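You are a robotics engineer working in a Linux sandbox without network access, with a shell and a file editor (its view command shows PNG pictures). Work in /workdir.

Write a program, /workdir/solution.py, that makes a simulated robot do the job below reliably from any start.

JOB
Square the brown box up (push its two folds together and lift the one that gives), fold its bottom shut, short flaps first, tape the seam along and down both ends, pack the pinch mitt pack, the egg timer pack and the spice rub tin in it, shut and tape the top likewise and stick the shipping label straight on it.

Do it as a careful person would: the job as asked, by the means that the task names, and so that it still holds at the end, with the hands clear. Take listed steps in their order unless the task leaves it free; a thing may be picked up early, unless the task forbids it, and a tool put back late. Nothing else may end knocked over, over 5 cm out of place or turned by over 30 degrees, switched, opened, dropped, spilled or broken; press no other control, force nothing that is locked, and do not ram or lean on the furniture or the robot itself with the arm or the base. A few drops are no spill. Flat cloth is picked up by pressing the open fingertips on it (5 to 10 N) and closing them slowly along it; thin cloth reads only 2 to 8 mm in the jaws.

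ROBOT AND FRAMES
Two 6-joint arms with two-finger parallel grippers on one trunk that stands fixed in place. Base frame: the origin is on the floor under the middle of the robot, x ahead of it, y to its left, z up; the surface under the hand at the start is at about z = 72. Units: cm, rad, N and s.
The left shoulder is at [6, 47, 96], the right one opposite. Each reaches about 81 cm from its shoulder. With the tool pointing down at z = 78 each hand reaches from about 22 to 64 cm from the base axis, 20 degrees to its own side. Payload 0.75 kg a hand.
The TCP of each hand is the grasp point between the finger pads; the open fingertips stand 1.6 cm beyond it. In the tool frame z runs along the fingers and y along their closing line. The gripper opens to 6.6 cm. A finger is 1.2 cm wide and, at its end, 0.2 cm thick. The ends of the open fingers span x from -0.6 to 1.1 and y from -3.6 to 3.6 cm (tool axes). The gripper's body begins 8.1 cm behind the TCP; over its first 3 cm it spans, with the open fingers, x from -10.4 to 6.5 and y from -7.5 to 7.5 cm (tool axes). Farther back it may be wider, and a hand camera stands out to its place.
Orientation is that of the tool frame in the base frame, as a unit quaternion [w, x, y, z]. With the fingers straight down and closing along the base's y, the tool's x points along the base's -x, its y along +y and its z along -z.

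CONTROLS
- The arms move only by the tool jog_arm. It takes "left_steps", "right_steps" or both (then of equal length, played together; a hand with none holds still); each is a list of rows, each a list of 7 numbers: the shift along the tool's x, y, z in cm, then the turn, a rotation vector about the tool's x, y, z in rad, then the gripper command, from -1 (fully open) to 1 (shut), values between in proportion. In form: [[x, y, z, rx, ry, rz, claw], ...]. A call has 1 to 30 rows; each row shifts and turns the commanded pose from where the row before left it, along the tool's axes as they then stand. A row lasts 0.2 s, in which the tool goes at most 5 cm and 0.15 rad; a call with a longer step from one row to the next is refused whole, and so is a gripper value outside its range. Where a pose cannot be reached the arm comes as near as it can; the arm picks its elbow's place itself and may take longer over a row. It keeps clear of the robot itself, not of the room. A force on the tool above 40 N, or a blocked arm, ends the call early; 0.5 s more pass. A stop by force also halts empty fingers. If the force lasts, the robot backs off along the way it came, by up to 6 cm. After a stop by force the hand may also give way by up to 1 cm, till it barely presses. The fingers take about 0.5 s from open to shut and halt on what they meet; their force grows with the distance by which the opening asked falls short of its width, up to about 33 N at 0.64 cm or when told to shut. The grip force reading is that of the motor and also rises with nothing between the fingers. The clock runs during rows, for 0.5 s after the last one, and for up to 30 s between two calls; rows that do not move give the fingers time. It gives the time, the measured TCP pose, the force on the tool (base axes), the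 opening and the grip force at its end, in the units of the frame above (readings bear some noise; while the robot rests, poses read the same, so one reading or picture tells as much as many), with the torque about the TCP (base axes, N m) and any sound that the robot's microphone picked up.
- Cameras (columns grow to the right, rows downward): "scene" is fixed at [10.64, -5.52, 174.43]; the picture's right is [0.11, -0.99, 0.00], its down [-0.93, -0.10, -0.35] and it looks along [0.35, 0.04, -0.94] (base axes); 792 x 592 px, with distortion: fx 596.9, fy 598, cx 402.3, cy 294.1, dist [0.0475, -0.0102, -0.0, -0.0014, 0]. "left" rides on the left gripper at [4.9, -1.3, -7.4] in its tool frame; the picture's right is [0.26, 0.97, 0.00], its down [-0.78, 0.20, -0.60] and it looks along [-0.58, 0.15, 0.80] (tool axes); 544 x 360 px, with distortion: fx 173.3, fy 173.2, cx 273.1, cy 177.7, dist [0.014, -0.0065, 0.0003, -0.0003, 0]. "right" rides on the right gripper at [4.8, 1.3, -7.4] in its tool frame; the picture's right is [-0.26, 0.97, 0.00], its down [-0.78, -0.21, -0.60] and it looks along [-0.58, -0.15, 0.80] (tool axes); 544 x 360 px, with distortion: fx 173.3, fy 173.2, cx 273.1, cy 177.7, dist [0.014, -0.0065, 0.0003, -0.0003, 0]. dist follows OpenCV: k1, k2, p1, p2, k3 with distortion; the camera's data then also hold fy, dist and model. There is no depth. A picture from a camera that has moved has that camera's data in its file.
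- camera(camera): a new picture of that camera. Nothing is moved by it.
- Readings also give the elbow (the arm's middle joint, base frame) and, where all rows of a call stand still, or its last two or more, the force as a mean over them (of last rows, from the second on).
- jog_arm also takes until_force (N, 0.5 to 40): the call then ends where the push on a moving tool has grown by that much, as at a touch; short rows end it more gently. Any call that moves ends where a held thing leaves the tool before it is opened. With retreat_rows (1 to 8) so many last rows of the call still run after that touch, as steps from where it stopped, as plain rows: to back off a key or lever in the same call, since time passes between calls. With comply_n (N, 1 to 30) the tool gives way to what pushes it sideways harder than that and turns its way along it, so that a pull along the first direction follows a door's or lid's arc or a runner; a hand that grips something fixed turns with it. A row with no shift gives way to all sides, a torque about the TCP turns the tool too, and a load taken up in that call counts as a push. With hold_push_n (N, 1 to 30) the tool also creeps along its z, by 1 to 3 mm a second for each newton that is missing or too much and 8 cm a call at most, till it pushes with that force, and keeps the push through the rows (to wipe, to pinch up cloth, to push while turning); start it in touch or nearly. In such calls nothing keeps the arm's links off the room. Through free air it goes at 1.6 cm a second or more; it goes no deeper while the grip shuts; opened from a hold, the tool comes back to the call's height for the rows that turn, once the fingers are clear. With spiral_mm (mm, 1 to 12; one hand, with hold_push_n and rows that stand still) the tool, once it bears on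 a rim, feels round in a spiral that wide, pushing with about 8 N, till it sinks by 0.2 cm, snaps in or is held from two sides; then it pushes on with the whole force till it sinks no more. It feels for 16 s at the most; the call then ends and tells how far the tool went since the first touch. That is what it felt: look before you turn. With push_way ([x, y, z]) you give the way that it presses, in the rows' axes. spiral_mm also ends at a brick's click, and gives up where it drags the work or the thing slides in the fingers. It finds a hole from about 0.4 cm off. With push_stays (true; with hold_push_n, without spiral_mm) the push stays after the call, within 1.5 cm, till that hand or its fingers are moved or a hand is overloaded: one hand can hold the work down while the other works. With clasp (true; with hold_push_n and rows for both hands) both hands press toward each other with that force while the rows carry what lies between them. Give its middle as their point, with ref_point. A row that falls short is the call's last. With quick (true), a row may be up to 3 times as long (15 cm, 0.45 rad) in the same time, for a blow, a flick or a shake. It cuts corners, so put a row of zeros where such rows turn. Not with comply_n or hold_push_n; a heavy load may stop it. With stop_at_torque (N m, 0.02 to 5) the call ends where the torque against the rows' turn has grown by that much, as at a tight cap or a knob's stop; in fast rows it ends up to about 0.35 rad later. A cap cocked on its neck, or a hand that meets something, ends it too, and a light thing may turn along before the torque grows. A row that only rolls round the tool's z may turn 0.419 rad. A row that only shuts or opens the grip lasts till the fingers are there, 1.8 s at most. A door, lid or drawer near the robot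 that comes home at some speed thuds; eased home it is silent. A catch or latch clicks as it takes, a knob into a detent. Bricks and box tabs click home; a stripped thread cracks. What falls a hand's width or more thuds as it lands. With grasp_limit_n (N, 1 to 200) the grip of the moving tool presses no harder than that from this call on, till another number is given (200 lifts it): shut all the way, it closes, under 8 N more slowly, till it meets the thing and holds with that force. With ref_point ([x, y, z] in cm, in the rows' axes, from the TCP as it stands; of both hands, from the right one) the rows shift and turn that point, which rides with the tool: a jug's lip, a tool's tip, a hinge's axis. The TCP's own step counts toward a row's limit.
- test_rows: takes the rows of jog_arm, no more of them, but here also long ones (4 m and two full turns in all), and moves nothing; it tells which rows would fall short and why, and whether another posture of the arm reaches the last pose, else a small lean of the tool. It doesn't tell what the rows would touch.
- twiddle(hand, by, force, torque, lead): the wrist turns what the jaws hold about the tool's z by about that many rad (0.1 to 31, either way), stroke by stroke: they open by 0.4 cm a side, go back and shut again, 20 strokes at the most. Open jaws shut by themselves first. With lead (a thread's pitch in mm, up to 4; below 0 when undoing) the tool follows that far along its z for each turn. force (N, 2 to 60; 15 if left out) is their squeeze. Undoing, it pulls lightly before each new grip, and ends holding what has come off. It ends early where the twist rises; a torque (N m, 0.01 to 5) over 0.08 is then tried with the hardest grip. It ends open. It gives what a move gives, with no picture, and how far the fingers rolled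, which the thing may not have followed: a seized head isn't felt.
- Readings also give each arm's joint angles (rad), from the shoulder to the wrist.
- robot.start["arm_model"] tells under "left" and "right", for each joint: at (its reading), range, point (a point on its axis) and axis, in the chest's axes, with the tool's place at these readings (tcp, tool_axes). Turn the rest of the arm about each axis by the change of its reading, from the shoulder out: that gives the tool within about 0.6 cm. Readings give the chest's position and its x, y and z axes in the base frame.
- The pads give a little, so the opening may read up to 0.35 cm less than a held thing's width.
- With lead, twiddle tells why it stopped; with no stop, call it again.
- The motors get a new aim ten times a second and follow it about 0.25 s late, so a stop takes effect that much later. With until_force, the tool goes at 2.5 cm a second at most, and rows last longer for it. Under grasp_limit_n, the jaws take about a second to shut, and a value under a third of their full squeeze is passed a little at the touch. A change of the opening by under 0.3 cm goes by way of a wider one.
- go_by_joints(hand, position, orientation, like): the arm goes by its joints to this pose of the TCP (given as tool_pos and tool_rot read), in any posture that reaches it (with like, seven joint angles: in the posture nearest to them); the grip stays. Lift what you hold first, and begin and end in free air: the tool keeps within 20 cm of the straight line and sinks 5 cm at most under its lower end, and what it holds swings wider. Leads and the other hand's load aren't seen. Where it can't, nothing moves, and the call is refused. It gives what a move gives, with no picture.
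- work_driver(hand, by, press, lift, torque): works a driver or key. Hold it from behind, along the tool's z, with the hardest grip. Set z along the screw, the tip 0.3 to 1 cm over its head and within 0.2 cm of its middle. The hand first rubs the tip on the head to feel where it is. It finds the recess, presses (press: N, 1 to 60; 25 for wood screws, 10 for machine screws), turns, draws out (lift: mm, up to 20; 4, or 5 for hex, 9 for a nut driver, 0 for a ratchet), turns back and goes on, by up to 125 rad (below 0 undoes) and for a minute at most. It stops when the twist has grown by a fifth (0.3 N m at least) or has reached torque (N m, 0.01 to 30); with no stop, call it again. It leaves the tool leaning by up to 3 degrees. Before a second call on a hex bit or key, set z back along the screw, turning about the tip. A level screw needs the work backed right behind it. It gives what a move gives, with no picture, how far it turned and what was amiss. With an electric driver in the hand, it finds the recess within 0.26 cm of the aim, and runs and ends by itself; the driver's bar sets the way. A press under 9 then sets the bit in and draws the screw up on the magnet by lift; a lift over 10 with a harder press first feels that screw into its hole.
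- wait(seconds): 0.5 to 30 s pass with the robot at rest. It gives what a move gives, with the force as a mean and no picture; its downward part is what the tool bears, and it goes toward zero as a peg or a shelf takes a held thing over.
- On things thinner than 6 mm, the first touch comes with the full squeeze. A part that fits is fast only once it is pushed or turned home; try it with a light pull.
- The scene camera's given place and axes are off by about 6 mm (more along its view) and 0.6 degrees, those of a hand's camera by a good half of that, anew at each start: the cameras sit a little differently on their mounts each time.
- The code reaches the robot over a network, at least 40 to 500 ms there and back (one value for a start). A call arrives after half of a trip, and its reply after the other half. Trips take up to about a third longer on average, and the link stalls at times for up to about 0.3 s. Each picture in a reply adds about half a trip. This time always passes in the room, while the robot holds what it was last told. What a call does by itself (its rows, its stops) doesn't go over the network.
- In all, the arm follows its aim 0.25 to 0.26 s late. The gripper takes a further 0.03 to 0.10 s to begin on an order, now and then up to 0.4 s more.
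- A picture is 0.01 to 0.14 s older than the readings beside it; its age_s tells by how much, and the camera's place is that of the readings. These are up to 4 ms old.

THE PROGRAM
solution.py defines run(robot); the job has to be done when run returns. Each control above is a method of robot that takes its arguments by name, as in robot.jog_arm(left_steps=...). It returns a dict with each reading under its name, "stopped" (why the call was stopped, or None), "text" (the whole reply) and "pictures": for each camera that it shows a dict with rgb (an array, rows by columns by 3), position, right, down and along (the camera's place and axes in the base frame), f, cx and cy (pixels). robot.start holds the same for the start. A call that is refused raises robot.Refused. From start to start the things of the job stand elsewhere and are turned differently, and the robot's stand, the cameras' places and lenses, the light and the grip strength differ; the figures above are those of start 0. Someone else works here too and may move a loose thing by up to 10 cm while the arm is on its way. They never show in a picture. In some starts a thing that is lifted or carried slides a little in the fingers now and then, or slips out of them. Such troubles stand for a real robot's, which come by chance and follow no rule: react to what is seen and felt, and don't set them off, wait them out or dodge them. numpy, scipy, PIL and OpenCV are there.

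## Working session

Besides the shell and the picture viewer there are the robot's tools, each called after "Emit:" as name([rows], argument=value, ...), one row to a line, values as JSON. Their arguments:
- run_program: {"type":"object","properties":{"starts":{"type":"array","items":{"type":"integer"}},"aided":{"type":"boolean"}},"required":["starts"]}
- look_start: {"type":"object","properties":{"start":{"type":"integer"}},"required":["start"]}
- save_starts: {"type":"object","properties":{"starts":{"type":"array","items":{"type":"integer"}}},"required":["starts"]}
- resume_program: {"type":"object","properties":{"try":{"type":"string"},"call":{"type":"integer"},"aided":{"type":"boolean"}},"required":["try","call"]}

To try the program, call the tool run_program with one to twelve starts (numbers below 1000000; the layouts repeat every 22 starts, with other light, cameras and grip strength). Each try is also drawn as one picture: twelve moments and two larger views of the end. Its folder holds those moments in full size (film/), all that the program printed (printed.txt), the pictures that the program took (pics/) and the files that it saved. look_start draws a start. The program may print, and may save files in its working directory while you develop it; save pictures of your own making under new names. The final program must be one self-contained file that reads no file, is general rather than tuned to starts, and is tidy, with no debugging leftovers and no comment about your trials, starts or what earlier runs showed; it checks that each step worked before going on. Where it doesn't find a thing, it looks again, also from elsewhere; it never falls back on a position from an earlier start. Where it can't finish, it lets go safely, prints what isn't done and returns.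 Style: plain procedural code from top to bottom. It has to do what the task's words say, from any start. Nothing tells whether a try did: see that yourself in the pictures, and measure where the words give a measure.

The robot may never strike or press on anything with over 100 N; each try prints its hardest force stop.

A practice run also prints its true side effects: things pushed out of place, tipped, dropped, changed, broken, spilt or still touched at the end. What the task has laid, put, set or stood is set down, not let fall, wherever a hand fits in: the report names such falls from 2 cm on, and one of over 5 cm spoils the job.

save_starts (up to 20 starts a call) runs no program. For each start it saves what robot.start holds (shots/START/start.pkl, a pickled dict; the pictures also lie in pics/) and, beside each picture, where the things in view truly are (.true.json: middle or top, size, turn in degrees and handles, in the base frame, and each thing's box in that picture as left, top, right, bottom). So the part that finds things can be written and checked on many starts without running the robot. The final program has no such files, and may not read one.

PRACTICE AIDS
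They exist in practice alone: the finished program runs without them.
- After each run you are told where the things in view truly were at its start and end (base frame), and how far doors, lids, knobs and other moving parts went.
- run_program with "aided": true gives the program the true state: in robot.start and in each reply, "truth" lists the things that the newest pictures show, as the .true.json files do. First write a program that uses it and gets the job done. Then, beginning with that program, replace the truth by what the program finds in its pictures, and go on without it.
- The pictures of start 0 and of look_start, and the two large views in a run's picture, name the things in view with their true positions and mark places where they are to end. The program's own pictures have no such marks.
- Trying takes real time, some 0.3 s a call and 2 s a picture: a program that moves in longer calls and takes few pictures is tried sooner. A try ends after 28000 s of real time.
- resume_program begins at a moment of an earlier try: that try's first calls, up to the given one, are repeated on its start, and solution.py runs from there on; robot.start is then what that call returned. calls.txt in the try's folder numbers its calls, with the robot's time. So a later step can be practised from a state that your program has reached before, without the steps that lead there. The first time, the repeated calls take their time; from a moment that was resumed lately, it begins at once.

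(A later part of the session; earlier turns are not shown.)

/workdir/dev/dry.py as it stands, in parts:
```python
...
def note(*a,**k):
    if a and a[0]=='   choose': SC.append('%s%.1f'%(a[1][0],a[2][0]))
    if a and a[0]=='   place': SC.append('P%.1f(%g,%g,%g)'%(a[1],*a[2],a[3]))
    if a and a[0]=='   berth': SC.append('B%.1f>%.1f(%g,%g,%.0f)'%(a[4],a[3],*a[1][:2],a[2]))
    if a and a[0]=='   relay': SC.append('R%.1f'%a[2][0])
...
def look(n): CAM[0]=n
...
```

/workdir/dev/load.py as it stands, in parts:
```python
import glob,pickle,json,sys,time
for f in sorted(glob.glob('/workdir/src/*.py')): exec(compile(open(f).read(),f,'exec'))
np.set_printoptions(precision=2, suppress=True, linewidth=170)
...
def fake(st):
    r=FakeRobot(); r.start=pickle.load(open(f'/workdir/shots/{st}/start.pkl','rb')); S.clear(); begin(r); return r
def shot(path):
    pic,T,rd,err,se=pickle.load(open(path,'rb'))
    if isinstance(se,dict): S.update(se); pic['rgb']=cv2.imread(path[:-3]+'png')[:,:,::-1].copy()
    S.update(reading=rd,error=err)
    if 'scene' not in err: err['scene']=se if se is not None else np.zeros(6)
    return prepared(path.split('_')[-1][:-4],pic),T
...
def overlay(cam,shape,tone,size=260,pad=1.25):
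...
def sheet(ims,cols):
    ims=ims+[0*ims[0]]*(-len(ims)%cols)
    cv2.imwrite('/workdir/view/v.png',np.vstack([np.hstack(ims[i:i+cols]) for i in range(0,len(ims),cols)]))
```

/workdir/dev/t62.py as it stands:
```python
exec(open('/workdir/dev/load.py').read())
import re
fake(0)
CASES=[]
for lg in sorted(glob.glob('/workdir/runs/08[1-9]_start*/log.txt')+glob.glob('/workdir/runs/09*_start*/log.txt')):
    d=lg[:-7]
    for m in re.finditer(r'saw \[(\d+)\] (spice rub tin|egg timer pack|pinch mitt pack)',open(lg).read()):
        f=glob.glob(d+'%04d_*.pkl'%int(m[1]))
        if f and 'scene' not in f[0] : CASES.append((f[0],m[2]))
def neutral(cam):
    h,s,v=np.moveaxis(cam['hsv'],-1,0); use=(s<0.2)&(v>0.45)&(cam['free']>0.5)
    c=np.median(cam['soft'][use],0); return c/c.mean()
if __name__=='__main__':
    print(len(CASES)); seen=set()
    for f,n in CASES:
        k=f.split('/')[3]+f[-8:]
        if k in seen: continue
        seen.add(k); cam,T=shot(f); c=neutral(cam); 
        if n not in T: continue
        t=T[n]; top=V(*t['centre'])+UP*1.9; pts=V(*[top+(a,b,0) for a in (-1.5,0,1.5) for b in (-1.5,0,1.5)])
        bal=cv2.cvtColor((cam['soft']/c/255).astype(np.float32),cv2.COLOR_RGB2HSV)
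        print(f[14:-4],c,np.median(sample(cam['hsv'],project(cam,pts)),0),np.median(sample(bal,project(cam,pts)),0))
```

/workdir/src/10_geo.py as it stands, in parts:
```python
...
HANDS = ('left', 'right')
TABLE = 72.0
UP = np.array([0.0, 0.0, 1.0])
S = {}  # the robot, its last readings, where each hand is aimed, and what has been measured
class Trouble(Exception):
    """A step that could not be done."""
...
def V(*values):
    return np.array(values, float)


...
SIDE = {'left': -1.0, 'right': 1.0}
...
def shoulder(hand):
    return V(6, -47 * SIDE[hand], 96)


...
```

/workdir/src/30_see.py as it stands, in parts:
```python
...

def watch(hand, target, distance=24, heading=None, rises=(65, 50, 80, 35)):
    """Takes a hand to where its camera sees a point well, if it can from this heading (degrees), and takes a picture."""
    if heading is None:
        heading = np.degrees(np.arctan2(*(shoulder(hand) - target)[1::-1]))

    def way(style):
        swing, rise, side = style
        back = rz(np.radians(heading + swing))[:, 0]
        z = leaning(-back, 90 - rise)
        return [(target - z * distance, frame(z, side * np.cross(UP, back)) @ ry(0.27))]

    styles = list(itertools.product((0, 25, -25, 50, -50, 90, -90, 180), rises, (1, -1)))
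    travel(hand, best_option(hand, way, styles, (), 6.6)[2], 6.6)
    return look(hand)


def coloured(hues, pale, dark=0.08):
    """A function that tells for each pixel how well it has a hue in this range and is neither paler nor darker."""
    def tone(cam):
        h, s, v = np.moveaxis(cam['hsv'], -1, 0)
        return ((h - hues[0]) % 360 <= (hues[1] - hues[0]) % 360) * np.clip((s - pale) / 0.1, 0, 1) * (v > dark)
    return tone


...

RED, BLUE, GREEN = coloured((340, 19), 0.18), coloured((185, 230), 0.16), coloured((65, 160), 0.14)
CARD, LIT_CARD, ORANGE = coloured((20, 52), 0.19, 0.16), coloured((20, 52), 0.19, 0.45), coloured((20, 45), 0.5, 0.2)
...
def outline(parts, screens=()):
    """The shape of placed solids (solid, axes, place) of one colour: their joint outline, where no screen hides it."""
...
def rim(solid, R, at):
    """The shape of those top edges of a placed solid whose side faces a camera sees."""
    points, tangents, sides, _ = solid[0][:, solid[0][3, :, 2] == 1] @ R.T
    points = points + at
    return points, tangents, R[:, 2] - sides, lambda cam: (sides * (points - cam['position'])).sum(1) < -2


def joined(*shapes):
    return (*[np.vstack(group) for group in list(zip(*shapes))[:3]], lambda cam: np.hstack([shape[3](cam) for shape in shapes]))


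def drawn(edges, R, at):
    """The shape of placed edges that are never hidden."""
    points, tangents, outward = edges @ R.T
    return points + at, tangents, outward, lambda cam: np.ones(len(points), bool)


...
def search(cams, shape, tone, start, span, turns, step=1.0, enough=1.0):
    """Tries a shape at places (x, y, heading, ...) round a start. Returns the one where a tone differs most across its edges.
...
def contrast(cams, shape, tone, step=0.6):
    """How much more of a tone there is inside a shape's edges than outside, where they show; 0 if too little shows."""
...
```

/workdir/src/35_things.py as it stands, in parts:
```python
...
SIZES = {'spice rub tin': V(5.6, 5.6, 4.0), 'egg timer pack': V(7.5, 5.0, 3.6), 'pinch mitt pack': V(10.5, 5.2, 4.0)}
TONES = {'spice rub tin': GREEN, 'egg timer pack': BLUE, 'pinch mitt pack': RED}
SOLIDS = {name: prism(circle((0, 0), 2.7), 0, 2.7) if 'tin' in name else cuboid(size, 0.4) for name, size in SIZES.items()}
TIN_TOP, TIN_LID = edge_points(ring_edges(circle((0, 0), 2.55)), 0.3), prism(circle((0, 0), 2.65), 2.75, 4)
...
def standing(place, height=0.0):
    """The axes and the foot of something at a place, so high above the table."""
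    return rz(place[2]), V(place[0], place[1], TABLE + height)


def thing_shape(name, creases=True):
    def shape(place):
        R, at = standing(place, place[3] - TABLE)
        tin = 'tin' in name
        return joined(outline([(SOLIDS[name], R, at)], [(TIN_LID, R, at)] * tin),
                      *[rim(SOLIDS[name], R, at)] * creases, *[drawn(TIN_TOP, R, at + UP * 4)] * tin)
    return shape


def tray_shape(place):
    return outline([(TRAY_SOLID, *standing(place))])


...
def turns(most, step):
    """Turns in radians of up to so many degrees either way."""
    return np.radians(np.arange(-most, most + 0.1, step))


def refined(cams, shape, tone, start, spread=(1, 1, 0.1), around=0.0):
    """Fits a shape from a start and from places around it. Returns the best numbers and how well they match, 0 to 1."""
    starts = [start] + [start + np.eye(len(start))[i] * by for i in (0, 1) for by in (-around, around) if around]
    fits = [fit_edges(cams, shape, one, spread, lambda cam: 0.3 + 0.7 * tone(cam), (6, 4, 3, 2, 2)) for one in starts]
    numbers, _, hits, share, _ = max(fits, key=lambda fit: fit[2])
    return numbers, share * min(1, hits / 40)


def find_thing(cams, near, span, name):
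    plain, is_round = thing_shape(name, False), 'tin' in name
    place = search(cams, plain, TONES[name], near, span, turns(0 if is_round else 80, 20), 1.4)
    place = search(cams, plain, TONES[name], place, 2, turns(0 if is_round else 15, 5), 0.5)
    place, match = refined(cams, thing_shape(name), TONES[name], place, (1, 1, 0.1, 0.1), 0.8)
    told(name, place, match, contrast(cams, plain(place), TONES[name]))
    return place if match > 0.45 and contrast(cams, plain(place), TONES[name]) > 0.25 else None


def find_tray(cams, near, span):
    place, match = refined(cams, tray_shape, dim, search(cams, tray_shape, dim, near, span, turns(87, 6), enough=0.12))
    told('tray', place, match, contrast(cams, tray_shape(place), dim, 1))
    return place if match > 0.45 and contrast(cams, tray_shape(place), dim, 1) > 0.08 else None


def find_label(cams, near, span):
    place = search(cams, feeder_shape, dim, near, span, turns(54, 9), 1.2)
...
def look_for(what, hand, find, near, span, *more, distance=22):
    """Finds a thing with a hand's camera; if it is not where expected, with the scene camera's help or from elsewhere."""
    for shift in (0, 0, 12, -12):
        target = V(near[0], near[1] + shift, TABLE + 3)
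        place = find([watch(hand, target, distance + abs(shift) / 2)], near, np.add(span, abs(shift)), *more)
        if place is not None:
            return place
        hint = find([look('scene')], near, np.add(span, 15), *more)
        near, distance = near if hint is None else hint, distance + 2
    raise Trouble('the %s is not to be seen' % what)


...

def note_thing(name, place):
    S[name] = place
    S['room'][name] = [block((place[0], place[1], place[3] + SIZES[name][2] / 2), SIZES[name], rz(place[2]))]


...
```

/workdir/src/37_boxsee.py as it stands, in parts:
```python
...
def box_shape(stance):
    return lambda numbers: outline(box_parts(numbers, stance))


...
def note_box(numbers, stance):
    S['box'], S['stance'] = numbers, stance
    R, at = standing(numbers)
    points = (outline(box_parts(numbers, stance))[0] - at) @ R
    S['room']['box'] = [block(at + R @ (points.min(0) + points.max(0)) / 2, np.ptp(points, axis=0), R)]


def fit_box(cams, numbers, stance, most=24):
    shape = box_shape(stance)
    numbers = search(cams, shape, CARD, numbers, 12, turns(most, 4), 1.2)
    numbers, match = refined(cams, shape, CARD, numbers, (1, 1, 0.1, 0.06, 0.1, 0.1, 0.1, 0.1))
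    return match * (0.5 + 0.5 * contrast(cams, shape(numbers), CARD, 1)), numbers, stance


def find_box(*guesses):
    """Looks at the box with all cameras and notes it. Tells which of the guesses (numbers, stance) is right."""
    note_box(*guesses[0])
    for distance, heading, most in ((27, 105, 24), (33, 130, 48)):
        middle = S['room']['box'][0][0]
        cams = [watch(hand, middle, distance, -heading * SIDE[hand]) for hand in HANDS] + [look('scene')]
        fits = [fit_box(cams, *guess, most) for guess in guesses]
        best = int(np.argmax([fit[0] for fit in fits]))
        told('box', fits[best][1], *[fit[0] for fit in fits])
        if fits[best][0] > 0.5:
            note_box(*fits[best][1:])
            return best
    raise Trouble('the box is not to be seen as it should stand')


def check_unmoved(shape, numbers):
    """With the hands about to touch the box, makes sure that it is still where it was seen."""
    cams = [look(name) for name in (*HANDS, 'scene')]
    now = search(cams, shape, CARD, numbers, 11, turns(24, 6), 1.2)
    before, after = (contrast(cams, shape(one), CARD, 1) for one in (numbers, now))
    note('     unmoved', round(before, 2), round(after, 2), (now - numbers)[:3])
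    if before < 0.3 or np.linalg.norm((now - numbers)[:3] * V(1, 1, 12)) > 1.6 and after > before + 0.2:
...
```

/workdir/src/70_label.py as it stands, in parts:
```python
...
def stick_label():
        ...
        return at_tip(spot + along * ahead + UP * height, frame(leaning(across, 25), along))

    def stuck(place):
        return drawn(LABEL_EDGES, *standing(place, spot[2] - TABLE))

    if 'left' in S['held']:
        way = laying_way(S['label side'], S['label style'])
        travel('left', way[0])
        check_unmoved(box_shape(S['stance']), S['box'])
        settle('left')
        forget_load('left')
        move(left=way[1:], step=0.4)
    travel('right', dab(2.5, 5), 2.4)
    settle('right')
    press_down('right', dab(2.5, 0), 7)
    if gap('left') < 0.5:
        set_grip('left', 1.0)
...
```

```bash
cd /workdir && python3 - <<'E'
p='src/35_things.py'; s=open(p).read()
a=s.index('def thing_shape'); b=s.index('def tray_shape')
s=s[:a]+'''def thing_shape(name, creases=True, lid=True):
    def shape(place):
        R, at = standing(place, place[3] - TABLE)
        tin = 'tin' in name
        return joined(outline([(SOLIDS[name], R, at)], [(TIN_LID, R, at)] * tin),
                      *[rim(SOLIDS[name], R, at)] * creases, *[drawn(TIN_TOP, R, at + UP * 4)] * (tin and lid))
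    return shape


'''+s[b:]
a=s.index('def find_thing'); b=s.index('def find_tray')
s=s[:a]+'''def find_thing(cams, near, span, name):
    """Finds a thing to pack by the colour of all of it, or of its sides alone in case glare whitens its top."""
    best, tone, is_round = (0.45, None), TONES[name], 'tin' in name
    for shape in (thing_shape(name, creases=False), thing_shape(name, lid=False)):
        place = search(cams, shape, tone, near, span, turns(0 if is_round else 80, 20), 1.4)
        place = search(cams, shape, tone, place, 2, turns(0 if is_round else 15, 5), 0.5)
        place, match = refined(cams, thing_shape(name), tone, place, (1, 1, 0.1, 0.1), 0.8)
        told(name, place, match, contrast(cams, shape(place), tone))
        if match > best[0] and contrast(cams, shape(place), tone) > 0.25:
            best = match, place
        if best[0] > 0.85:
            break
    return best[1]


'''+s[b:]
s=s.replace('''    for shift in (0, 0, 12, -12):
        target = V(near[0], near[1] + shift, TABLE + 3)
        place = find([watch(hand, target, distance + abs(shift) / 2)], near, np.add(span, abs(shift)), *more)
''','''    for shift, swing, rise in ((0, 0, 65), (0, 50, 50), (0, -50, 65), (12, 0, 50), (-12, 0, 65)):
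        target = V(near[0], near[1] + shift, TABLE + 3)
        cam = watch(hand, target, distance + abs(shift) / 2, bearing(hand, target) + swing, (rise, 115 - rise, 80, 35))
        place = find([cam], near, np.add(span, abs(shift)), *more)
''')
open(p,'w').write(s)
p='src/30_see.py'; s=open(p).read()
s=s.replace('''def watch(hand, target,''','''def bearing(hand, point):
    """The heading (degrees) from a point to a hand's shoulder."""
    return np.degrees(np.arctan2(*(shoulder(hand) - point)[1::-1]))


def watch(hand, target,''')
s=s.replace('''        heading = np.degrees(np.arctan2(*(shoulder(hand) - target)[1::-1]))
''','''        heading = bearing(hand, target)
''')
open(p,'w').write(s)
E
cat > dev/t63.py <<'E'
import sys
__name__='x'
exec(open('/workdir/dev/t62.py').read())
OUT=[]
def told(n,p,*s): OUT.append('(%.1f %.1f %.0f| %.2f %.2f)'%(p[0]-t['centre'][0],p[1]-t['centre'][1],(np.degrees(p[2])-t['yaw']+45)%90-45,*s))
for f,n in list(dict.fromkeys(CASES))[int(sys.argv[1])::2]:
    if '/081_' in f: continue
    cam,T=shot(f)
    if n not in T: continue
    t=T[n]; c=V(*t['centre']); near=V(c[0]+4,c[1]-5,0,round(c[2]-SIZES[n][2]/2,1)); del OUT[:]
    r=find_thing([cam],near,20,n)
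    inbox=t['centre'][1]<-13
    if r is None or len(OUT)>1 or np.hypot(*(r[:2]-c[:2]))>1.6: print(f[14:-4],n[:5],'BOX'*inbox,r is not None and np.hypot(*(r[:2]-c[:2])).round(1),*OUT,flush=True)
E
export OMP_NUM_THREADS=1 OPENBLAS_NUM_THREADS=1; (python3 dev/t63.py 0 > /tmp/a.txt 2>&1 & python3 dev/t63.py 1 > /tmp/b.txt 2>&1; wait); sort /tmp/a.txt /tmp/b.txt
```

```text
082_start13/0039_left spice  0.9 (-3.0 1.9 8| 0.36 0.33) (-0.6 0.6 8| 0.86 0.58)
082_start13/0041_left spice  0.9 (-3.3 1.9 8| 0.41 0.34) (-0.7 0.6 8| 0.88 0.60)
082_start13/0044_left spice  0.8 (-3.2 1.9 8| 0.36 0.35) (-0.5 0.6 8| 0.90 0.61)
082_start13/0047_left spice  1.0 (-3.5 2.7 8| 0.24 0.38) (-0.6 0.8 8| 0.86 0.57)
082_start13/0050_left egg t  0.4 (0.1 0.4 0| 0.74 0.72) (0.2 0.4 0| 0.74 0.55)
082_start20/0037_left egg t  1.7 (-1.4 -1.1 -0| 0.69 0.92) (-1.4 -1.1 -0| 0.69 0.80)
082_start20/0039_left egg t  1.8 (-1.4 -1.1 -1| 0.57 0.96) (-1.4 -1.1 -0| 0.60 0.78)
082_start20/0039_left pinch  False (-0.4 2.5 19| 0.28 0.11) (-0.4 1.4 -41| 0.18 0.08)
082_start20/0041_left pinch  False (-0.3 2.5 20| 0.28 0.07) (-0.4 2.3 -34| 0.24 0.07)
082_start20/0044_left pinch  0.2 (-0.2 0.1 -1| 0.79 0.77) (-0.2 0.1 -1| 0.80 0.64)
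082_start3/0039_left egg t  0.4 (-0.4 -0.0 0| 0.85 0.90) (-0.5 -0.2 1| 0.84 0.72)
082_start3/0039_left pinch  0.3 (-0.3 -0.2 1| 0.78 0.46) (-0.4 -0.1 1| 0.76 0.57)
082_start3/0039_left spice  0.4 (-0.4 0.0 -40| 0.76 0.92) (-0.4 0.0 -40| 0.79 0.31)
082_start3/0517_right spice  0.4 (0.2 0.3 19| 0.70 0.36) (0.9 -0.4 21| 0.14 0.04)
082_start3/0551_right egg t  False (1.8 -0.9 1| 0.12 0.29) (1.8 -0.9 -45| 0.08 0.14)
082_start6/0041_left egg t  0.2 (-0.2 0.0 -1| 0.78 0.97) (-0.0 -0.0 -1| 0.76 0.78)
082_start6/0041_left spice  0.1 (0.0 0.1 10| 0.79 0.89) (-0.0 0.2 8| 0.75 0.30)
082_start9/0040_left pinch  0.9 (-0.6 -0.7 -0| 0.70 0.61) (-0.6 -0.7 -0| 0.70 0.69)
083_start28/0039_left egg t  0.5 (-0.2 -0.4 -1| 0.82 0.99) (-0.2 -0.4 -1| 0.82 0.79)
083_start28/0417_left spice  0.3 (-0.2 -0.2 9| 0.78 0.96) (-0.2 -0.2 9| 0.84 0.71)
083_start28/0432_right spice  0.2 (-0.2 0.0 13| 0.65 0.32) (0.1 -5.3 14| 0.04 0.19)
083_start28/0465_right egg t  0.2 (-0.2 -0.2 1| 0.75 0.55) (-0.1 -0.2 1| 0.75 0.47)
083_start29/0039_left egg t  0.2 (0.1 0.2 0| 0.76 0.65) (0.0 0.2 -0| 0.77 0.50)
083_start29/0039_left pinch  0.3 (-0.2 0.1 -1| 0.72 0.60) (-0.1 0.1 -1| 0.72 0.58)
083_start29/0357_right spice  0.2 (-0.1 0.2 22| 0.67 0.51) (1.0 -0.3 22| 0.12 0.09)
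083_start29/0386_right egg t  0.1 (-0.1 0.1 1| 0.70 0.49) (1.0 -1.6 -14| 0.07 0.10)
083_start31/0040_left egg t  0.9 (0.2 -0.8 -1| 0.78 0.52) (0.2 -0.8 -1| 0.78 0.57)
083_start31/0040_left pinch  0.6 (-0.2 -0.6 -2| 0.75 0.64) (0.0 -0.5 -3| 0.71 0.69)
083_start31/0040_left spice  1.1 (0.3 -1.0 4| 0.76 0.52) (2.6 -1.8 4| 0.30 0.35)
083_start31/0340_left spice  0.8 (0.4 -0.7 3| 0.80 0.72) (0.4 -0.7 3| 0.80 0.25)
083_start31/0356_right spice  0.6 (0.4 -0.5 -27| 0.59 0.33) (1.3 -0.9 -28| 0.11 -0.06)
083_start34/0039_left spice  0.7 (-1.3 1.4 -36| 0.34 0.24) (0.7 -0.1 -36| 0.80 0.44)
083_start34/0041_left spice  0.6 (-1.3 1.3 -36| 0.30 0.25) (0.6 -0.0 -36| 0.79 0.46)
083_start34/0044_left spice  0.7 (-1.1 1.3 -35| 0.28 0.25) (0.6 -0.2 -36| 0.78 0.48)
083_start34/0047_left spice  False (4.0 -5.0 -36| 0.00 0.00) (4.0 -5.0 -36| 0.00 0.00)
083_start34/0050_left egg t  0.9 (0.9 -0.3 1| 0.82 0.99) (0.9 -0.3 1| 0.82 0.52)
083_start34/0050_left spice  0.8 (0.8 0.1 -37| 0.82 0.37) (0.9 -0.1 -37| 0.82 0.27)
083_start34/0346_left spice  0.5 (0.4 -0.3 -35| 0.73 0.52) (1.0 -0.6 -33| 0.62 0.41)
083_start34/0362_right spice  0.2 (0.2 0.1 -6| 0.85 0.32) (1.0 -0.8 -7| 0.12 -0.12)
083_start34/0379_left egg t  0.6 (0.4 -0.4 1| 0.84 0.99) (0.4 -0.4 1| 0.84 0.99)
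083_start36/0344_right spice  1.0 (-0.7 0.7 -43| 0.83 0.85) (-0.3 2.5 -42| 0.16 0.65)
083_start38/0402_right egg t  0.4 (0.3 -0.2 -1| 0.72 0.49) (0.3 -0.2 -1| 0.70 0.43)
083_start40/0039_left spice  0.4 (-2.1 1.7 6| 0.28 0.33) (-0.4 -0.1 7| 0.93 0.67)
083_start40/0041_left spice  0.3 (-2.1 1.7 6| 0.29 0.33) (-0.2 -0.2 6| 0.99 0.71)
083_start40/0044_left spice  0.4 (-2.0 1.6 6| 0.28 0.32) (-0.4 -0.2 7| 0.95 0.72)
083_start40/0050_left spice  0.4 (0.1 -0.3 5| 0.94 0.21) (0.2 -0.4 5| 0.93 0.43)
083_start40/0065_left spice  0.3 (-2.2 1.6 6| 0.30 0.32) (-0.2 -0.2 6| 0.93 0.62)
083_start40/0067_left spice  0.3 (-2.1 1.6 6| 0.29 0.33) (-0.3 -0.2 7| 0.96 0.70)
083_start40/0070_left spice  0.3 (-2.1 1.6 5| 0.28 0.31) (-0.3 -0.2 5| 0.95 0.63)
083_start40/0076_left spice  0.5 (-0.3 -0.3 6| 0.96 0.06) (-0.3 -0.4 6| 0.97 0.51)
083_start40/0091_left spice  0.4 (-2.0 1.7 6| 0.31 0.31) (-0.2 -0.3 6| 0.99 0.70)
083_start40/0093_left spice  0.2 (-2.0 1.7 6| 0.18 0.33) (-0.1 -0.2 5| 0.90 0.72)
083_start40/0096_left spice  0.2 (-1.9 1.6 6| 0.20 0.33) (-0.2 -0.1 6| 0.96 0.71)
083_start40/0102_left spice  0.5 (-0.3 -0.4 6| 0.96 0.14) (-0.3 -0.4 6| 0.96 0.49)
083_start42/0037_left egg t  0.9 (-0.9 0.3 0| 0.84 0.99) (-0.9 0.3 0| 0.84 0.82)
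083_start42/0037_left pinch  False (-1.5 -1.0 23| 0.33 0.13) (-1.3 -0.7 28| 0.33 0.10)
083_start42/0039_left pinch  False (-1.5 -1.1 23| 0.35 0.23) (-1.5 -1.2 22| 0.40 0.16)
083_start42/0042_left pinch  0.7 (-0.7 -0.1 -0| 0.83 0.77) (-0.7 -0.0 -0| 0.84 0.64)
```

```bash
cd /workdir && python3 - <<'E'
p='src/30_see.py'; s=open(p).read()
s=s.replace('''def coloured(hues, pale, dark=0.08):
    """A function that tells for each pixel how well it has a hue in this range and is neither paler nor darker."""''','''def coloured(hues, pale, dark=0.08, glare=0.0):
    """A function that tells for each pixel how well it has a hue in this range and is neither paler nor darker.

    Bright pixels may be paler by so much glare.
    """''')
s=s.replace("np.clip((s - pale) / 0.1, 0, 1)","np.clip((s + glare * v - pale) / 0.1, 0, 1)")
s=s.replace("coloured((185, 230), 0.16), coloured((65, 160), 0.14)","coloured((185, 230), 0.18, glare=0.1), coloured((68, 160), 0.17, glare=0.13)")
open(p,'w').write(s)
p='src/35_things.py'; s=open(p).read()
s=s.replace("if match > best[0] and contrast(cams, shape(place), tone) > 0.25:","if match > best[0] and match * contrast(cams, shape(place), tone) > 0.13:")
open(p,'w').write(s)
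p='dev/t63.py'; s=open(p).read()
s=s.replace("if r is None or len(OUT)>1 or","if r is None or ('right' in f and 'tin' in n) or")
open(p,'w').write(s)
E
export OMP_NUM_THREADS=1 OPENBLAS_NUM_THREADS=1; (python3 dev/t63.py 0 > /tmp/a.txt 2>&1 & python3 dev/t63.py 1 > /tmp/b.txt 2>&1; wait); sort /tmp/a.txt /tmp/b.txt
cat > dev/t64.py <<'E'
exec(open('/workdir/dev/load.py').read())
import re
fake(0); ims=[]
for d in ('082_start3','083_start28','083_start29','083_start34'):
  lg=open(f'/workdir/runs/{d}/log.txt').read()
  for m in re.finditer(r'# packed \[(\d+)\].*\n   saw \[\d+\] (spice rub tin|egg timer pack|pinch mitt pack)',lg):
    cam,T=shot(f'/workdir/runs/{d}/%04d_right.pkl'%(int(m[1])-1)); n=m[2]; p=S[n]
    r=find_thing([cam],p,3,n)
    print(d,n,r is not None and r-p, round(contrast([cam],thing_shape(n,False)(p),TONES[n]),2))
    ims.append(overlay(cam,thing_shape(n)(p),TONES[n],200,2))
sheet(ims,6)
E
python3 dev/t64.py
```

```text
082_start20/0037_left egg t  1.7 (-1.4 -1.1 -0| 0.69 0.92) (-1.4 -1.1 -0| 0.69 0.80)
082_start20/0039_left egg t  1.7 (-1.4 -1.1 -1| 0.57 0.96) (-1.3 -1.0 0| 0.60 0.78)
082_start20/0039_left pinch  False (-0.4 2.5 19| 0.28 0.11) (-0.4 1.4 -41| 0.18 0.08)
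082_start20/0041_left pinch  False (-0.3 2.5 20| 0.28 0.07) (-0.4 2.3 -34| 0.24 0.07)
082_start3/0517_right spice  0.4 (0.2 0.3 20| 0.71 0.47) (0.8 -0.3 21| 0.13 0.14)
083_start28/0432_right spice  0.4 (-0.4 -0.2 13| 0.68 0.44) (1.2 -1.5 13| 0.11 0.49)
083_start29/0357_right spice  0.2 (-0.1 0.2 20| 0.72 0.69) (0.8 -0.4 19| 0.16 0.26)
083_start31/0356_right spice  0.6 (0.4 -0.5 -27| 0.60 0.47) (1.7 -1.8 -26| 0.12 0.52)
083_start34/0047_left spice  False (4.0 -5.0 -36| 0.00 0.00) (4.0 -5.0 -36| 0.00 0.00)
083_start34/0362_right spice  0.2 (0.2 -0.0 -6| 0.81 0.47) (0.9 -0.8 -8| 0.11 -0.09)
083_start36/0344_right spice  1.0 (-0.7 0.6 -43| 0.77 0.78) (-0.4 1.5 -43| 0.19 -0.01)
083_start38/0371_right spice  0.2 (-0.0 0.2 -3| 0.87 0.73)
083_start42/0037_left pinch  False (-1.5 -1.0 23| 0.33 0.13) (-1.3 -0.7 28| 0.33 0.10)
083_start42/0039_left pinch  False (-1.5 -1.1 23| 0.35 0.23) (-1.5 -1.2 22| 0.40 0.16)
082_start3 spice rub tin False 0.73
082_start3 egg timer pack [-0.1  -0.52 -0.01 -0.  ] 0.9
082_start3 pinch mitt pack [ 0.01  0.11 -0.   -0.02] 1.0
083_start28 spice rub tin False 0.8
083_start28 egg timer pack [-0.   -0.52  0.01 -0.01] 0.91
083_start28 pinch mitt pack [ 0.29  0.43  0.01 -0.02] 0.87
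083_start29 spice rub tin False 0.78
083_start29 egg timer pack False 0.9
083_start29 pinch mitt pack [ 0.06  0.1  -0.   -0.02] 0.99
083_start34 spice rub tin [ 0.18 -0.1   0.01  0.01] 0.81
083_start34 egg timer pack False 0.91
083_start34 pinch mitt pack [-0.06  0.38  0.   -0.02] 0.98
```

View /workdir/view/v.png

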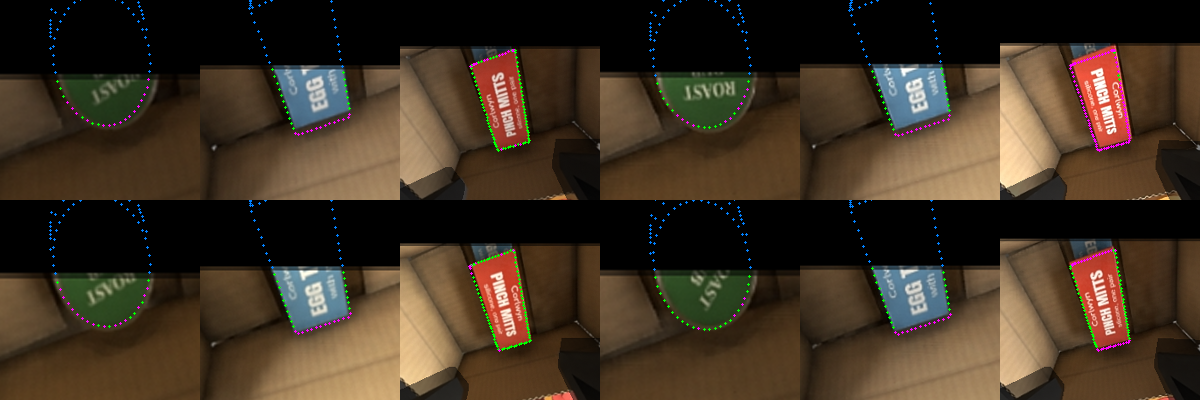

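```bash
cd /workdir && python3 - <<'E'
p='src/37_boxsee.py'; s=open(p).read()
a=s.index('def find_box')
s=s[:a]+'''def find_box(*guesses):
    """Looks at the box with all cameras and notes it. Tells which of the guesses (numbers, stance) is right.

    The first guess is the one expected; another has to fit clearly better.
    """
    note_box(*guesses[0])
    for distance, heading, most in ((27, 105, 24), (33, 130, 48)):
        middle = S['room']['box'][0][0]
        cams = [watch(hand, middle, distance, -heading * SIDE[hand]) for hand in HANDS] + [look('scene')]
        fits = [fit_box(cams, *guess, most) for guess in guesses]
        best = int(np.argmax([fit[0] - 0.05 * (i > 0) for i, fit in enumerate(fits)]))
        told('box', fits[best][1], *[fit[0] for fit in fits])
        if fits[best][0] > 0.5:
            note_box(*fits[best][1:])
            return best
    raise Trouble('the box is not to be seen as it should stand')


def check_box_unmoved():
    check_unmoved('box', box_shape(S['stance']), CARD, S['box'], (*HANDS, 'scene'), 0.3)
'''
open(p,'w').write(s)
p='src/35_things.py'; s=open(p).read()
s=s.replace('''def note_thing(name, place):''','''def check_unmoved(what, shape, tone, place, cameras, least=-1.0):
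    """With a hand about to touch a thing, makes sure that it is still where it was seen."""
    cams = [look(name) for name in cameras]
    now = search(cams, shape, tone, place, 11, turns(24, 6), 1.2)
    before, after = (contrast(cams, shape(one), tone, 1) for one in (place, now))
    note('     unmoved', what, round(before, 2), round(after, 2), (now - place)[:3])
    if before < least or np.linalg.norm((now - place)[:3] * V(1, 1, 12)) > 1.6 and after > before + 0.2:
        raise Trouble('the %s has been moved' % what)


def note_thing(name, place):''')
open(p,'w').write(s)
import glob
for p in glob.glob('src/*.py'):
    s=open(p).read(); s=s.replace("check_unmoved(box_shape(S['stance']), S['box'])","check_box_unmoved()"); open(p,'w').write(s)
E
grep -n "check_unmoved" src/*.py; cat src/50_square.py; sed -n 1,200p src/40_flat.py | grep -n "^def \|^[A-Z]"
```

```text
src/35_things.py:150:def check_unmoved(what, shape, tone, place, cameras, least=-1.0):
src/37_boxsee.py:77:    check_unmoved('box', box_shape(S['stance']), CARD, S['box'], (*HANDS, 'scene'), 0.3)
src/50_square.py:32:    check_unmoved(flat_shape, place)
src/50_square.py:147:        check_unmoved(flat_shape, place)


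# ---------------------------------------------------------------- squaring the box up
# The flat box's place is the middle of its lower long wall, and the heading from its left fold to its right one.

TIP_CORNERS = V(*[(x, y, 1.6) for x in (-0.35, 0.85) for y in (-0.2, 0.2)])


def from_shoulder(hand, point, lean, swing, roll):
    """Tool axes that lean from the hand's shoulder toward a point, or by a swing to one side of it."""
    toward = rz(np.radians(swing)) @ unit((point - shoulder(hand)) * V(1, 1, 0))
    return frame(leaning(toward, lean), np.cross(UP, toward)) @ rz(np.radians(roll))


def drag_flat(place, goal):
    """Presses on the flat box with both hands and drags it to another place."""
    def way(hand, style):
        side, spots = style[0], []
        for k in range(7):
            middle, along, across = box_axes(place + (goal - place) * k / 6)
            spots.append(middle + along * (4.5 + 14.5 * SIDE[hand]) + across * side + UP * (1.35 + 0.2 * SIDE[hand]))
        R = from_shoulder(hand, spots[3], *style[1:])
        return [at_tip(spot, R) for spot in [spots[0] + UP * 5] + spots + [spots[-1] + UP * 5]]

    ways = {}
    for hand in HANDS:
        styles = [(side, lean, swing, roll) for swing in (0, -25, 25) for side in (0, 4, -4, 9, -9)
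                  for lean in (25, 35, 45, 12, 55) for roll in (0, 60, -60)]
        style, q = choose(hand, lambda style: way(hand, style), styles, ['table', 'box'], 0)
        ways[hand] = way(hand, style)
        travel(hand, q, 0)
    check_unmoved(flat_shape, place)
    move(**both(lambda hand: shifted(ways[hand][1], UP * 0.8)), step=1.5)
    settle(*HANDS)
    pull = {hand: unit(way[-2][0] - way[1][0]) for hand, way in ways.items()}

    def pressed(hand, tool, drag):
        return pressing(hand, tool, tool[0] + tool[1][:, 2] * 1.6, pull[hand] * drag - UP * 6)

    move(**both(lambda hand: pressed(hand, ways[hand][1], 0)), step=0.5)
    move(**both(lambda hand: [pressed(hand, tool, 3) for tool in ways[hand][1:-1]]), step=0.8, rest=2)
    show('dragged')
    move(**both(lambda hand: [ways[hand][-2], ways[hand][-1]]), step=1)


def ridge(angle):
    """Where the right fold is, along the box and above the table, when the end walls stand at this angle."""
    return 12 + 16 * cosd(angle), 0.4 + 16 * sind(angle)


def hook(place, style, x, z):
    """The right hand, 5 cm open, with its outer fingertip at a point and the other one above the box."""
    lean, side, offset = style
    middle, along, across = box_axes(place)
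    return at_tip(middle + along * x + across * offset + UP * z, frame(leaning(-along, lean), along * side), 2.5 * side)


def anchor(place, style, x, z):
    """The shut left hand with its foremost corner so far along the box and its lowest one so high."""
    lean, azimuth, roll, offset = style
    middle, along, across = box_axes(place)
    toward = rz(place[2] + np.radians(azimuth))[:, 0]
    R = frame(leaning(toward, lean), np.cross(UP, toward)) @ rz(np.radians(roll))
    corners = TIP_CORNERS @ R.T
    foremost = corners[(corners @ along).argmax()]
    return middle + along * x + across * offset + UP * z - V(*foremost[:2], corners[:, 2].min()), R


def anchor_style(place):
    """The best way to set the left hand against its fold, and how steeply the wall may rise beside it."""
    middle, along, _ = box_axes(place)
    blocks, best, body = room(['table', 'box']), (-np.inf, None, 0), hand_points('left', 0)
    for style in itertools.product((22, 30, 38, 44), (0, 20, -20, 40, -40), range(0, 360, 30), (0, 3, -3)):
        p, R = anchor(place, style, -12.9, 0)
        corners, points = (np.split(np.vstack([TIP_CORNERS, body[body[:, 2] < 0]]) @ R.T + p - middle, [4]))
        inward, up = points @ along + 12.9, points[:, 2]
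        steepest = np.degrees(np.arctan2(up, inward))[np.hypot(inward, up) < 17.5].min()
        merit = min(steepest - 95, 0) - 0.04 * abs(style[1]) - 0.6 * abs(style[3])
        if corners[(corners @ along).argmax(), 2] < 0.5 and up.min() > 1 and merit > best[0]:
            score = ease('left', from_above((p, R), 6) + [(p - along * 2 + UP * 8, R)], blocks, 0)[0]
            if score > 0.15:
                best = max(best, (merit - 15 * max(0, 0.7 - score), style, steepest), key=lambda entry: entry[0])
    note('   anchor', best)
    if best[1] is None:
        raise Trouble('the left hand cannot get at the fold of the box')
    return best[1:]


def flat_points(place, angles=(2,)):
    """Points round the box as it lies on its side with its end walls at these angles."""
    points = []
    for angle in angles:
        x, z = ridge(angle)
        corners = V((-12.3, 0.4), (12, 0.4), (x, z), (x - 24, z), (-12.3, 0.4))
        points += [(u, v, w) for a, b in zip(corners, corners[1:]) for u, w in np.linspace(a, b, 10, endpoint=False)
                   for v in np.linspace(-13.2, 13.2, 7)]
    return V(*points) @ rz(place[2]).T + V(place[0], place[1], TABLE)


def flat_berth(place, gain):
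    """The nearest place where the flat box has room to open and both hands have room at its folds, if it gains so much."""
    around, things = room(['table', 'box']), [one for name in SIZES for one in S['room'][name]]
    least = min(0.5, clearance(flat_points(place), around))

    def merit(goal):
        middle, along, across = box_axes(goal)
        left = middle - along * 12 + UP * 0.5
        margins = [(66 - np.linalg.norm((left - shoulder('left'))[:2])) / 4, (22 - abs(np.degrees(goal[2]) + 87)) / 10,
                   clearance(left[None], S['room']['tray']) / 3, clearance(left[None], things) / 8,
                   (clearance((middle + along * 28 - across * 2 + UP)[None], S['room']['gun']) - 2) / 3]
        if min(margins) > 0:
            margins.append(clearance(flat_points(goal, (2, 60, 100, 135)), around) / 1.5)
        return min(1, *margins) - 0.008 * np.linalg.norm((goal - place) * V(1, 1, 20))

    goals = [V(x, y, np.radians(heading)) for x in range(34, 45, 2) for y in range(-26, -3) for heading in (-96, -90, -84, -78)]
    for goal in sorted(goals, key=merit, reverse=True):
        if merit(goal) < merit(place) + gain:
            return place
        passes = min(clearance(flat_points(place + (goal - place) * k / 5), around) for k in range(1, 5))
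        if passes > least - 0.4 and np.linalg.norm((goal - place) * V(1, 1, 20)) > 1.8:
            note('   berth', goal, np.degrees(goal[2]), merit(goal), merit(place))
            return goal
    return place


def square_up(place, angle, push):
    """Pushes the two folds together, lifts the right one, and bends the walls past upright so that they stay up.

    The end walls stand at an angle to begin with; push is the force that opens a flat box.
    """
    along = box_axes(place)[1]
    stance, steepest = anchor_style(place)

    def lifting_way(style):
        return from_above(hook(place, style, 28.8, 0), 7) + [hook(place, style, *ridge(a)) for a in range(10, 136, 25)]

    styles = [(lean, side, offset) for offset in (0, -3, 3) for lean in (13, 9) for side in (-1, 1)]
    style, q = choose('right', lifting_way, styles, ['table', 'box'], 5)
    edge, height = ridge(angle) if angle else (28, 0)

    def folds(out, left, right):
        return dict(left=anchor(place, stance, -12 - out, left), right=hook(place, style, edge + out, height + right))

    travel('right', joints_for('right', folds(0.9, 0, 7)['right'], q), 5)
    travel('left', ease('left', from_above(folds(0.9, 0, 0)['left'], 6), room(['table', 'box']), 0)[1], 0)
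    if not angle:
        check_unmoved(flat_shape, place)
    move(**folds(0.9, 1.5, 1.8), step=1.5)
    settle(*HANDS)
    move(**folds(0.9, -0.5, -0.5), step=0.4, rest=2)
    floor = [pose(hand)[0][2] - tool[0][2] for hand, tool in folds(0.9, 0, 0).items()]
    note('   floor', V(*floor))
    if max(floor) > 0.9 and not angle:
        raise Trouble('a hand has come down on the box')
    low = 0 if angle else floor[1]
    under = -0.4 if angle else 0.9
    move(**folds(0.9, floor[0] + 0.12, low + under), step=0.4, rest=2)
    settle(*HANDS, within=0.1)
    move(**folds(-0.2, floor[0] + 0.12, low + under), step=0.3)
    if angle < 60:
        move(right=[hook(place, style, edge - 2, height + low + under)] + [hook(place, style, 25.2, 5)] * (not angle), step=0.4)
        inward = (aim('right')[1].T @ -along).tolist()
        move(right=aim('right'), rest=10, hold_push_n=9 if angle else push, push_way=inward)
        move(right=shifted(aim('right'), UP * (14 - max(height, 5))), step=0.35, rest=2, hold_push_n=9 if angle else push, push_way=inward)
        th('rise')
        move(right=aim('right'), rest=15, hold_push_n=7, push_way=inward)
        take_stock('right', -along * 8)
        span = np.linalg.norm(tip('right', 2.5 * style[1]) - tip('left'))
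        note('   span', span)
        if not 29 < span < 38:
            relax('right')
            move(right=[hook(place, style, 12 + 15 * cosd(a), 16 * sind(a)) for a in (35, 20, 8) if a > angle] or aim('right'), step=0.6)
            raise Trouble('the box did not open')
    shift = (pose('left')[0] - folds(0, 0, 0)['left'][0]) @ along

    def bend(angles, newtons):
        """Follows the right fold while pressing on it, which keeps the box from sliding."""
        nonlocal low
        for x, z in map(ridge, angles):
            for _ in range(3):
                tool = hook(place, style, x + shift, z + low)
                if not move(right=pressing('right', tool, tool[0], -UP * newtons), step=0.5, until_force=30):
                    break
                low += 0.3
            note('     bend', round(low, 2), pose('right')[0] - tool[0], force('right').round())
            bear_up('right', gain=0.6, reach=2.6)

    upright = steepest - 5
    bend(np.linspace(max(angle, 68), upright, 4), 3)
    bend([upright], 8)
    th('upright')
    move(left=[shifted(aim('left'), along * x + UP * z) for x, z in ((-1, 1), (-3, 8))], step=2)
    note_box(box_numbers(place), 'on its side')
    park('left')
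    bend(np.arange(upright + 5, 108, 5), 9)
    bend((112, 118, 124, 129), 6)
    th('over')
    S['robot'].wait(seconds=10)
    relax('right')
    move(right=[hook(place, style, ridge(a)[0] + shift, ridge(a)[1] + up) for a, up in ((120, 0.3), (105, 0.8), (90, 2), (84, 7))], step=1)
    take_stock('right')


def open_box():
    """Squares the box up, from flat or from where an earlier go has left it."""
    place = S['box'][:3]
    if S['stance'] == 'on its side':
        find_box(*[(box_numbers(place, skew=skew), 'on its side') for skew in (0, 20, 40, 55, 70, 85)])
        place = S['box'][:3]
    angle = 90 - np.degrees(S['box'][3]) if S['stance'] == 'on its side' else 0
    if angle < 14:
        angle = 0
        for drags_left in (4, 3, 2, 1, 0):
            middle = standing(place)[1] + 8 * rz(place[2])[:, 0]
            seen = find_flat([watch(hand, middle, 25, -105 * SIDE[hand]) for hand in HANDS] + [look('scene')], place, 12, 24)
            place = look_for('flat box', 'right', find_flat, place, 14, 45, distance=30) if seen is None else seen
            note_flat(place)
            goal = flat_berth(place, 0.55 if S['goes'] else 0.75 - 0.15 * drags_left)
            if goal is place or not drags_left:
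                break
            goal = place + (goal - place) / np.ceil(np.linalg.norm(goal - place) / 8)
            drag_flat(place, goal)
            note_flat(goal)
            place = goal
    if angle < 82:
        S['stance'] = 'on its side'
        square_up(place, angle, 15 + 3 * S['goes'])
        find_box(*[(box_numbers(place, skew=skew), 'on its side') for skew in (0, 20, 40, 55, 70, 85)])
    if abs(S['box'][3]) > np.radians(12):
        raise Trouble('the box does not stay square')
3:def flat_edges():
15:FLAT = flat_edges()
18:def flat_shape(place):
22:def find_flat(cams, near, span, most):
29:def note_flat(place):
35:def camera_against_flat(cam, place):
57:ERROR_SPREAD = np.r_[np.radians([0.8, 0.8, 1.2, 2.5, 0.8, 1.8]), [0.6] * 3, [0.018] * 3, [0.2] * 3, [0.005] * 3]
60:def calibrate(views, place):
```

```bash
cd /workdir && dev/L 083 38 2 2 190 | head -30; grep -h "saw .* box" runs/083_start28/log.txt | sed -E 's/ (bbf|btf|fbf|ftf|lbf|ltf|rbf|rtf):-?[0-9]+//g; s/ +/ /g' | cut -c1-170; grep -h "^===" runs/083_start28/log.txt | cut -c1-50 | tr '\n' ';'
```

```text
=== 2 square the box up go 0 call 46 t78 cpu 8
 saw [51] flat [38.09 -18.01 -86.54] ERR [0.19 0.09 -0.54] [568 0.99] 
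 anchor (np.float64(-5.194407680738948), (44, 0, 90, -3), np.float64(96.87864843666408))
 choose right (np.float64(0.91), (9, -1, 0))
 unmoved 0.85 0.85 [0 0 0]
 floor [0.11 0.41]
 call 61 ['stopped in row 2 (right hand): the force on the tool passed its limit at 40 N (the readings are from after the stop); the commanded pose is now the measured one']
TROUBLE 61 a move was stopped: stopped in row 2 (right hand): the force on the tool passed its limit at 40 N (the readings are from after the stop); the commanded pose is now the measured on
=== 2 square the box up go 1 call 69 t123 cpu 11
 saw [74] box [38.29 -17.89 -86.71] [88 1 -1 -0 0] ERR [-0.16 8.01 -0.28] [0.22 0.15 0.18 0.33 0.35 0.85] lw:2
 saw [79] flat [38.17 -17.85 -86.78] ERR [0.17 0.05 -0.78] [562 0.98] 
 anchor (np.float64(-6.485796881667315), (30, 20, 240, 0), np.float64(89.31420311833268))
 choose right (np.float64(0.98), (9, -1, 0))
 unmoved 0.94 0.94 [0 0 0]
 floor [0.2 0.43]
# rise [96] t180 lw:59 | ([38.8, -17.4, 72.2], -87.0, 0)
rise [96] l tip [38.78 -4.67 72.44] lag [1.04 0.84 -0.11] [0 0 1] F [-5 13 9] gap 0.01
rise [96] r tip [39.55 -35.09 86.79] lag [0.07 5.49 0.41] [-1 -1 -2] F [-3 -10 4] gap 5.14
 span 35.66754671840959
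 bend 0.43 [0.18 0.35 0.15] [1 -7 7]
 bend 0.43 [0.18 0.11 -0.02] [-7 -10 17]
 bend 0.43 [0.13 0.6 0.05] [-3 -7 17]
 bend 0.43 [0.11 0.73 -0 ] [-4 -6 16]
 bend 0.43 [0.08 0.73 -0.01] [0 -3 22]
# upright [103] t192 lw:89 | ([38.7, -17.5, 72.3], -87.0, 1)
upright [103] l tip [38.78 -4.7 72.45] lag [1.04 0.81 -0.1 ] [0 0 1] F [-3 10 9] gap 0.01
upright [103] r tip [38.85 -27.63 89.13] lag [0.35 0.9 0.59] [1 -1 0] F [0 -3 22] gap 4.98
 bend 0.43 [0.1 0.49 -0.11] [-8 -5 21]
 bend 0.43 [0.1 0.47 -0.14] [-3 -4 20]
 bend 0.43 [0.12 0.55 -0.21] [-2 -2 19]
 saw [94] box [ 41.32 -5.62 -91.41] [19. 1. -3. -2. -5.] ERR [-0.03 5.68 -0.71] [0.77 0.78 0.25 0.2 0.22 0.19] bw:86 lw:94 rw:94
 saw [105] box [ 41.23 -11.89 -91.08] [-3. 1. -0. 0. 0.] ERR [-0.12 -0.59 -0.37] [0.8 0.7 0.24 0.21 0.21 0.17] bw:86 lw:94 rw:94
 saw [127] box [ 38.13 -11.76 -87.12] [-1. 1. -1. 1. 3.] ERR [-0.12 -0.11 -0.19] [0.8 0.13] bw:89 lw:91 rw:91
 saw [152] box [ 38.56 -11.89 -86.92] [ 0. 79. 5. 1. 0.] ERR [-0.14 -0.04 -0.22] [0.77 0.67 0.79] bw:90 lw:90 rw:90
 saw [163] box [ 38.58 -11.9 -86.86] [ 0. 71. 6. 1. 0.] ERR [-0.12 -0.05 -0.16] [0.8] bw:90 lw:90 rw:90
 saw [189] box [ 38.76 -11.84 -86.98] [ 0. 78. 5. -0. 0.] ERR [-0.09 -0.09 -0.05] [0.78 0.71 0.79] bw:90 lw:90 rw:90
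 saw [200] box [ 38.76 -11.86 -86.94] [ 0. 70. 6. -0. 0.] ERR [-0.09 -0.11 -0.01] [0.78] bw:90 lw:90 rw:90
 saw [226] box [ 38.79 -11.78 -87. ] [ 0. 79. 86. -0. 1.] ERR [-0.11 -0.03 -0.29] [0.8 0.71 0.79] bw:90 lw:90 rw:90
 saw [241] box [ 40.15 -13.92 2.92] [ 3. 75. 75. 1. -0.] ERR [-0.05 -0.17 -0.13] [0.75 0.27] bw:92 lw:88 rw:88
 saw [267] box [ 40.27 -14.05 3.24] [ 3. 84. 82. 49. 54.] ERR [-0.08 -0.15 -0.05] [0.79 0.61 0.59 0.45] bw:92 lw:88 rw:88
 saw [341] box [ 40.49 -13.84 3.23] [ 3. 90. 83. 82. 87.] ERR [ 0.09 -0.14 -0.06] [0.71 0.63] bw:92 lw:88 rw:88
 saw [369] box [ 40.66 -13.77 -1.35] [-4. 0. 1. 1. 0.] ERR [ 0.06 -0.37 -0.65] [0.7 0.33] bw:92 lw:88 rw:88
 saw [397] box [ 37.48 -13.67 -1.81] [-2. 3. 1. 1. 2.] ERR [-0.12 -0.22 -0.17] [0.8 0.34] bw:92 lw:88 rw:88
 saw [413] box [ 38.06 -17.02 0.18] [-2. 3. 3. 3. 2.] ERR [ 0.06 -0.07 -0.06] [0.75 0.74] bw:92 lw:88 rw:88
 saw [528] box [ 37.88 -13.89 -85.93] [-3. 4. 1. -2. 3.] ERR [-0.27 0.06 -0.4 ] [0.67 0.16] bw:92 lw:88 rw:88
 saw [552] box [ 39.67 -13.85 -86.14] [-3. 84. 86. 8. -7.] ERR [ 1.02 -0. -0.14] [0.65 0.62 0.63] bw:92 lw:88 rw:88
 saw [567] box [ 41.01 -13.98 2.04] [-2. 80. 76. 1. -1.] ERR [-0.09 -0.03 -0.08] [0.77 0.2 ] bw:92 lw:88 rw:88
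 saw [595] box [ 41.04 -14.05 1.96] [-3. 88. 84. 51. 51.] ERR [-0.06 -0.1 -0.15] [0.79 0.6 0.56 0.37] bw:92 lw:88 rw:88
 saw [665] box [ 41.14 -14.02 2.09] [-2. 90. 84. 87. 84.] ERR [ 0.04 -0.07 -0.03] [0.72 0.62] bw:92 lw:88 rw:88
=== 0 find the flat box go 0 call 0 t0 cpu 0;=== 1 find the other things go 0 call 31 t58 cpu 7;=== 2 square the box up go 0 call 45 t75 cpu 8;=== 2 square the box up go 1 call 100 t196 cpu 13;=== 3 stand the box upside down go 0 call 105 t206;=== 4 fold the short bottom flaps go 0 call 127 t2;=== 4 fold the short bottom flaps go 1 call 158 t3;=== 4 fold the short bottom flaps go 2 call 195 t4;=== 5 fold the long bottom flaps go 0 call 226 t54;=== 6 tape the bottom go 0 call 267 t646 cpu 28;=== 7 turn the box on its end go 0 call 341 t809 c;=== 8 stand the box upright go 0 call 369 t851 cpu;=== 9 make room for packing go 0 call 397 t900 cpu;=== 10 pack the spice rub tin go 0 call 413 t921 c;=== 11 pack the egg timer pack go 0 call 445 t987 ;=== 12 pack the pinch mitt pack go 0 call 479 t105;=== 13 fold the short top flaps go 0 call 514 t111;=== 14 fold the long top flaps go 0 call 552 t1215;=== 15 tape the top go 0 call 595 t1318 cpu 48;=== 16 peel the label off go 0 call 665 t1479 cpu ;=== 17 stick the label on go 0 call 681 t1516 cpu ;
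```

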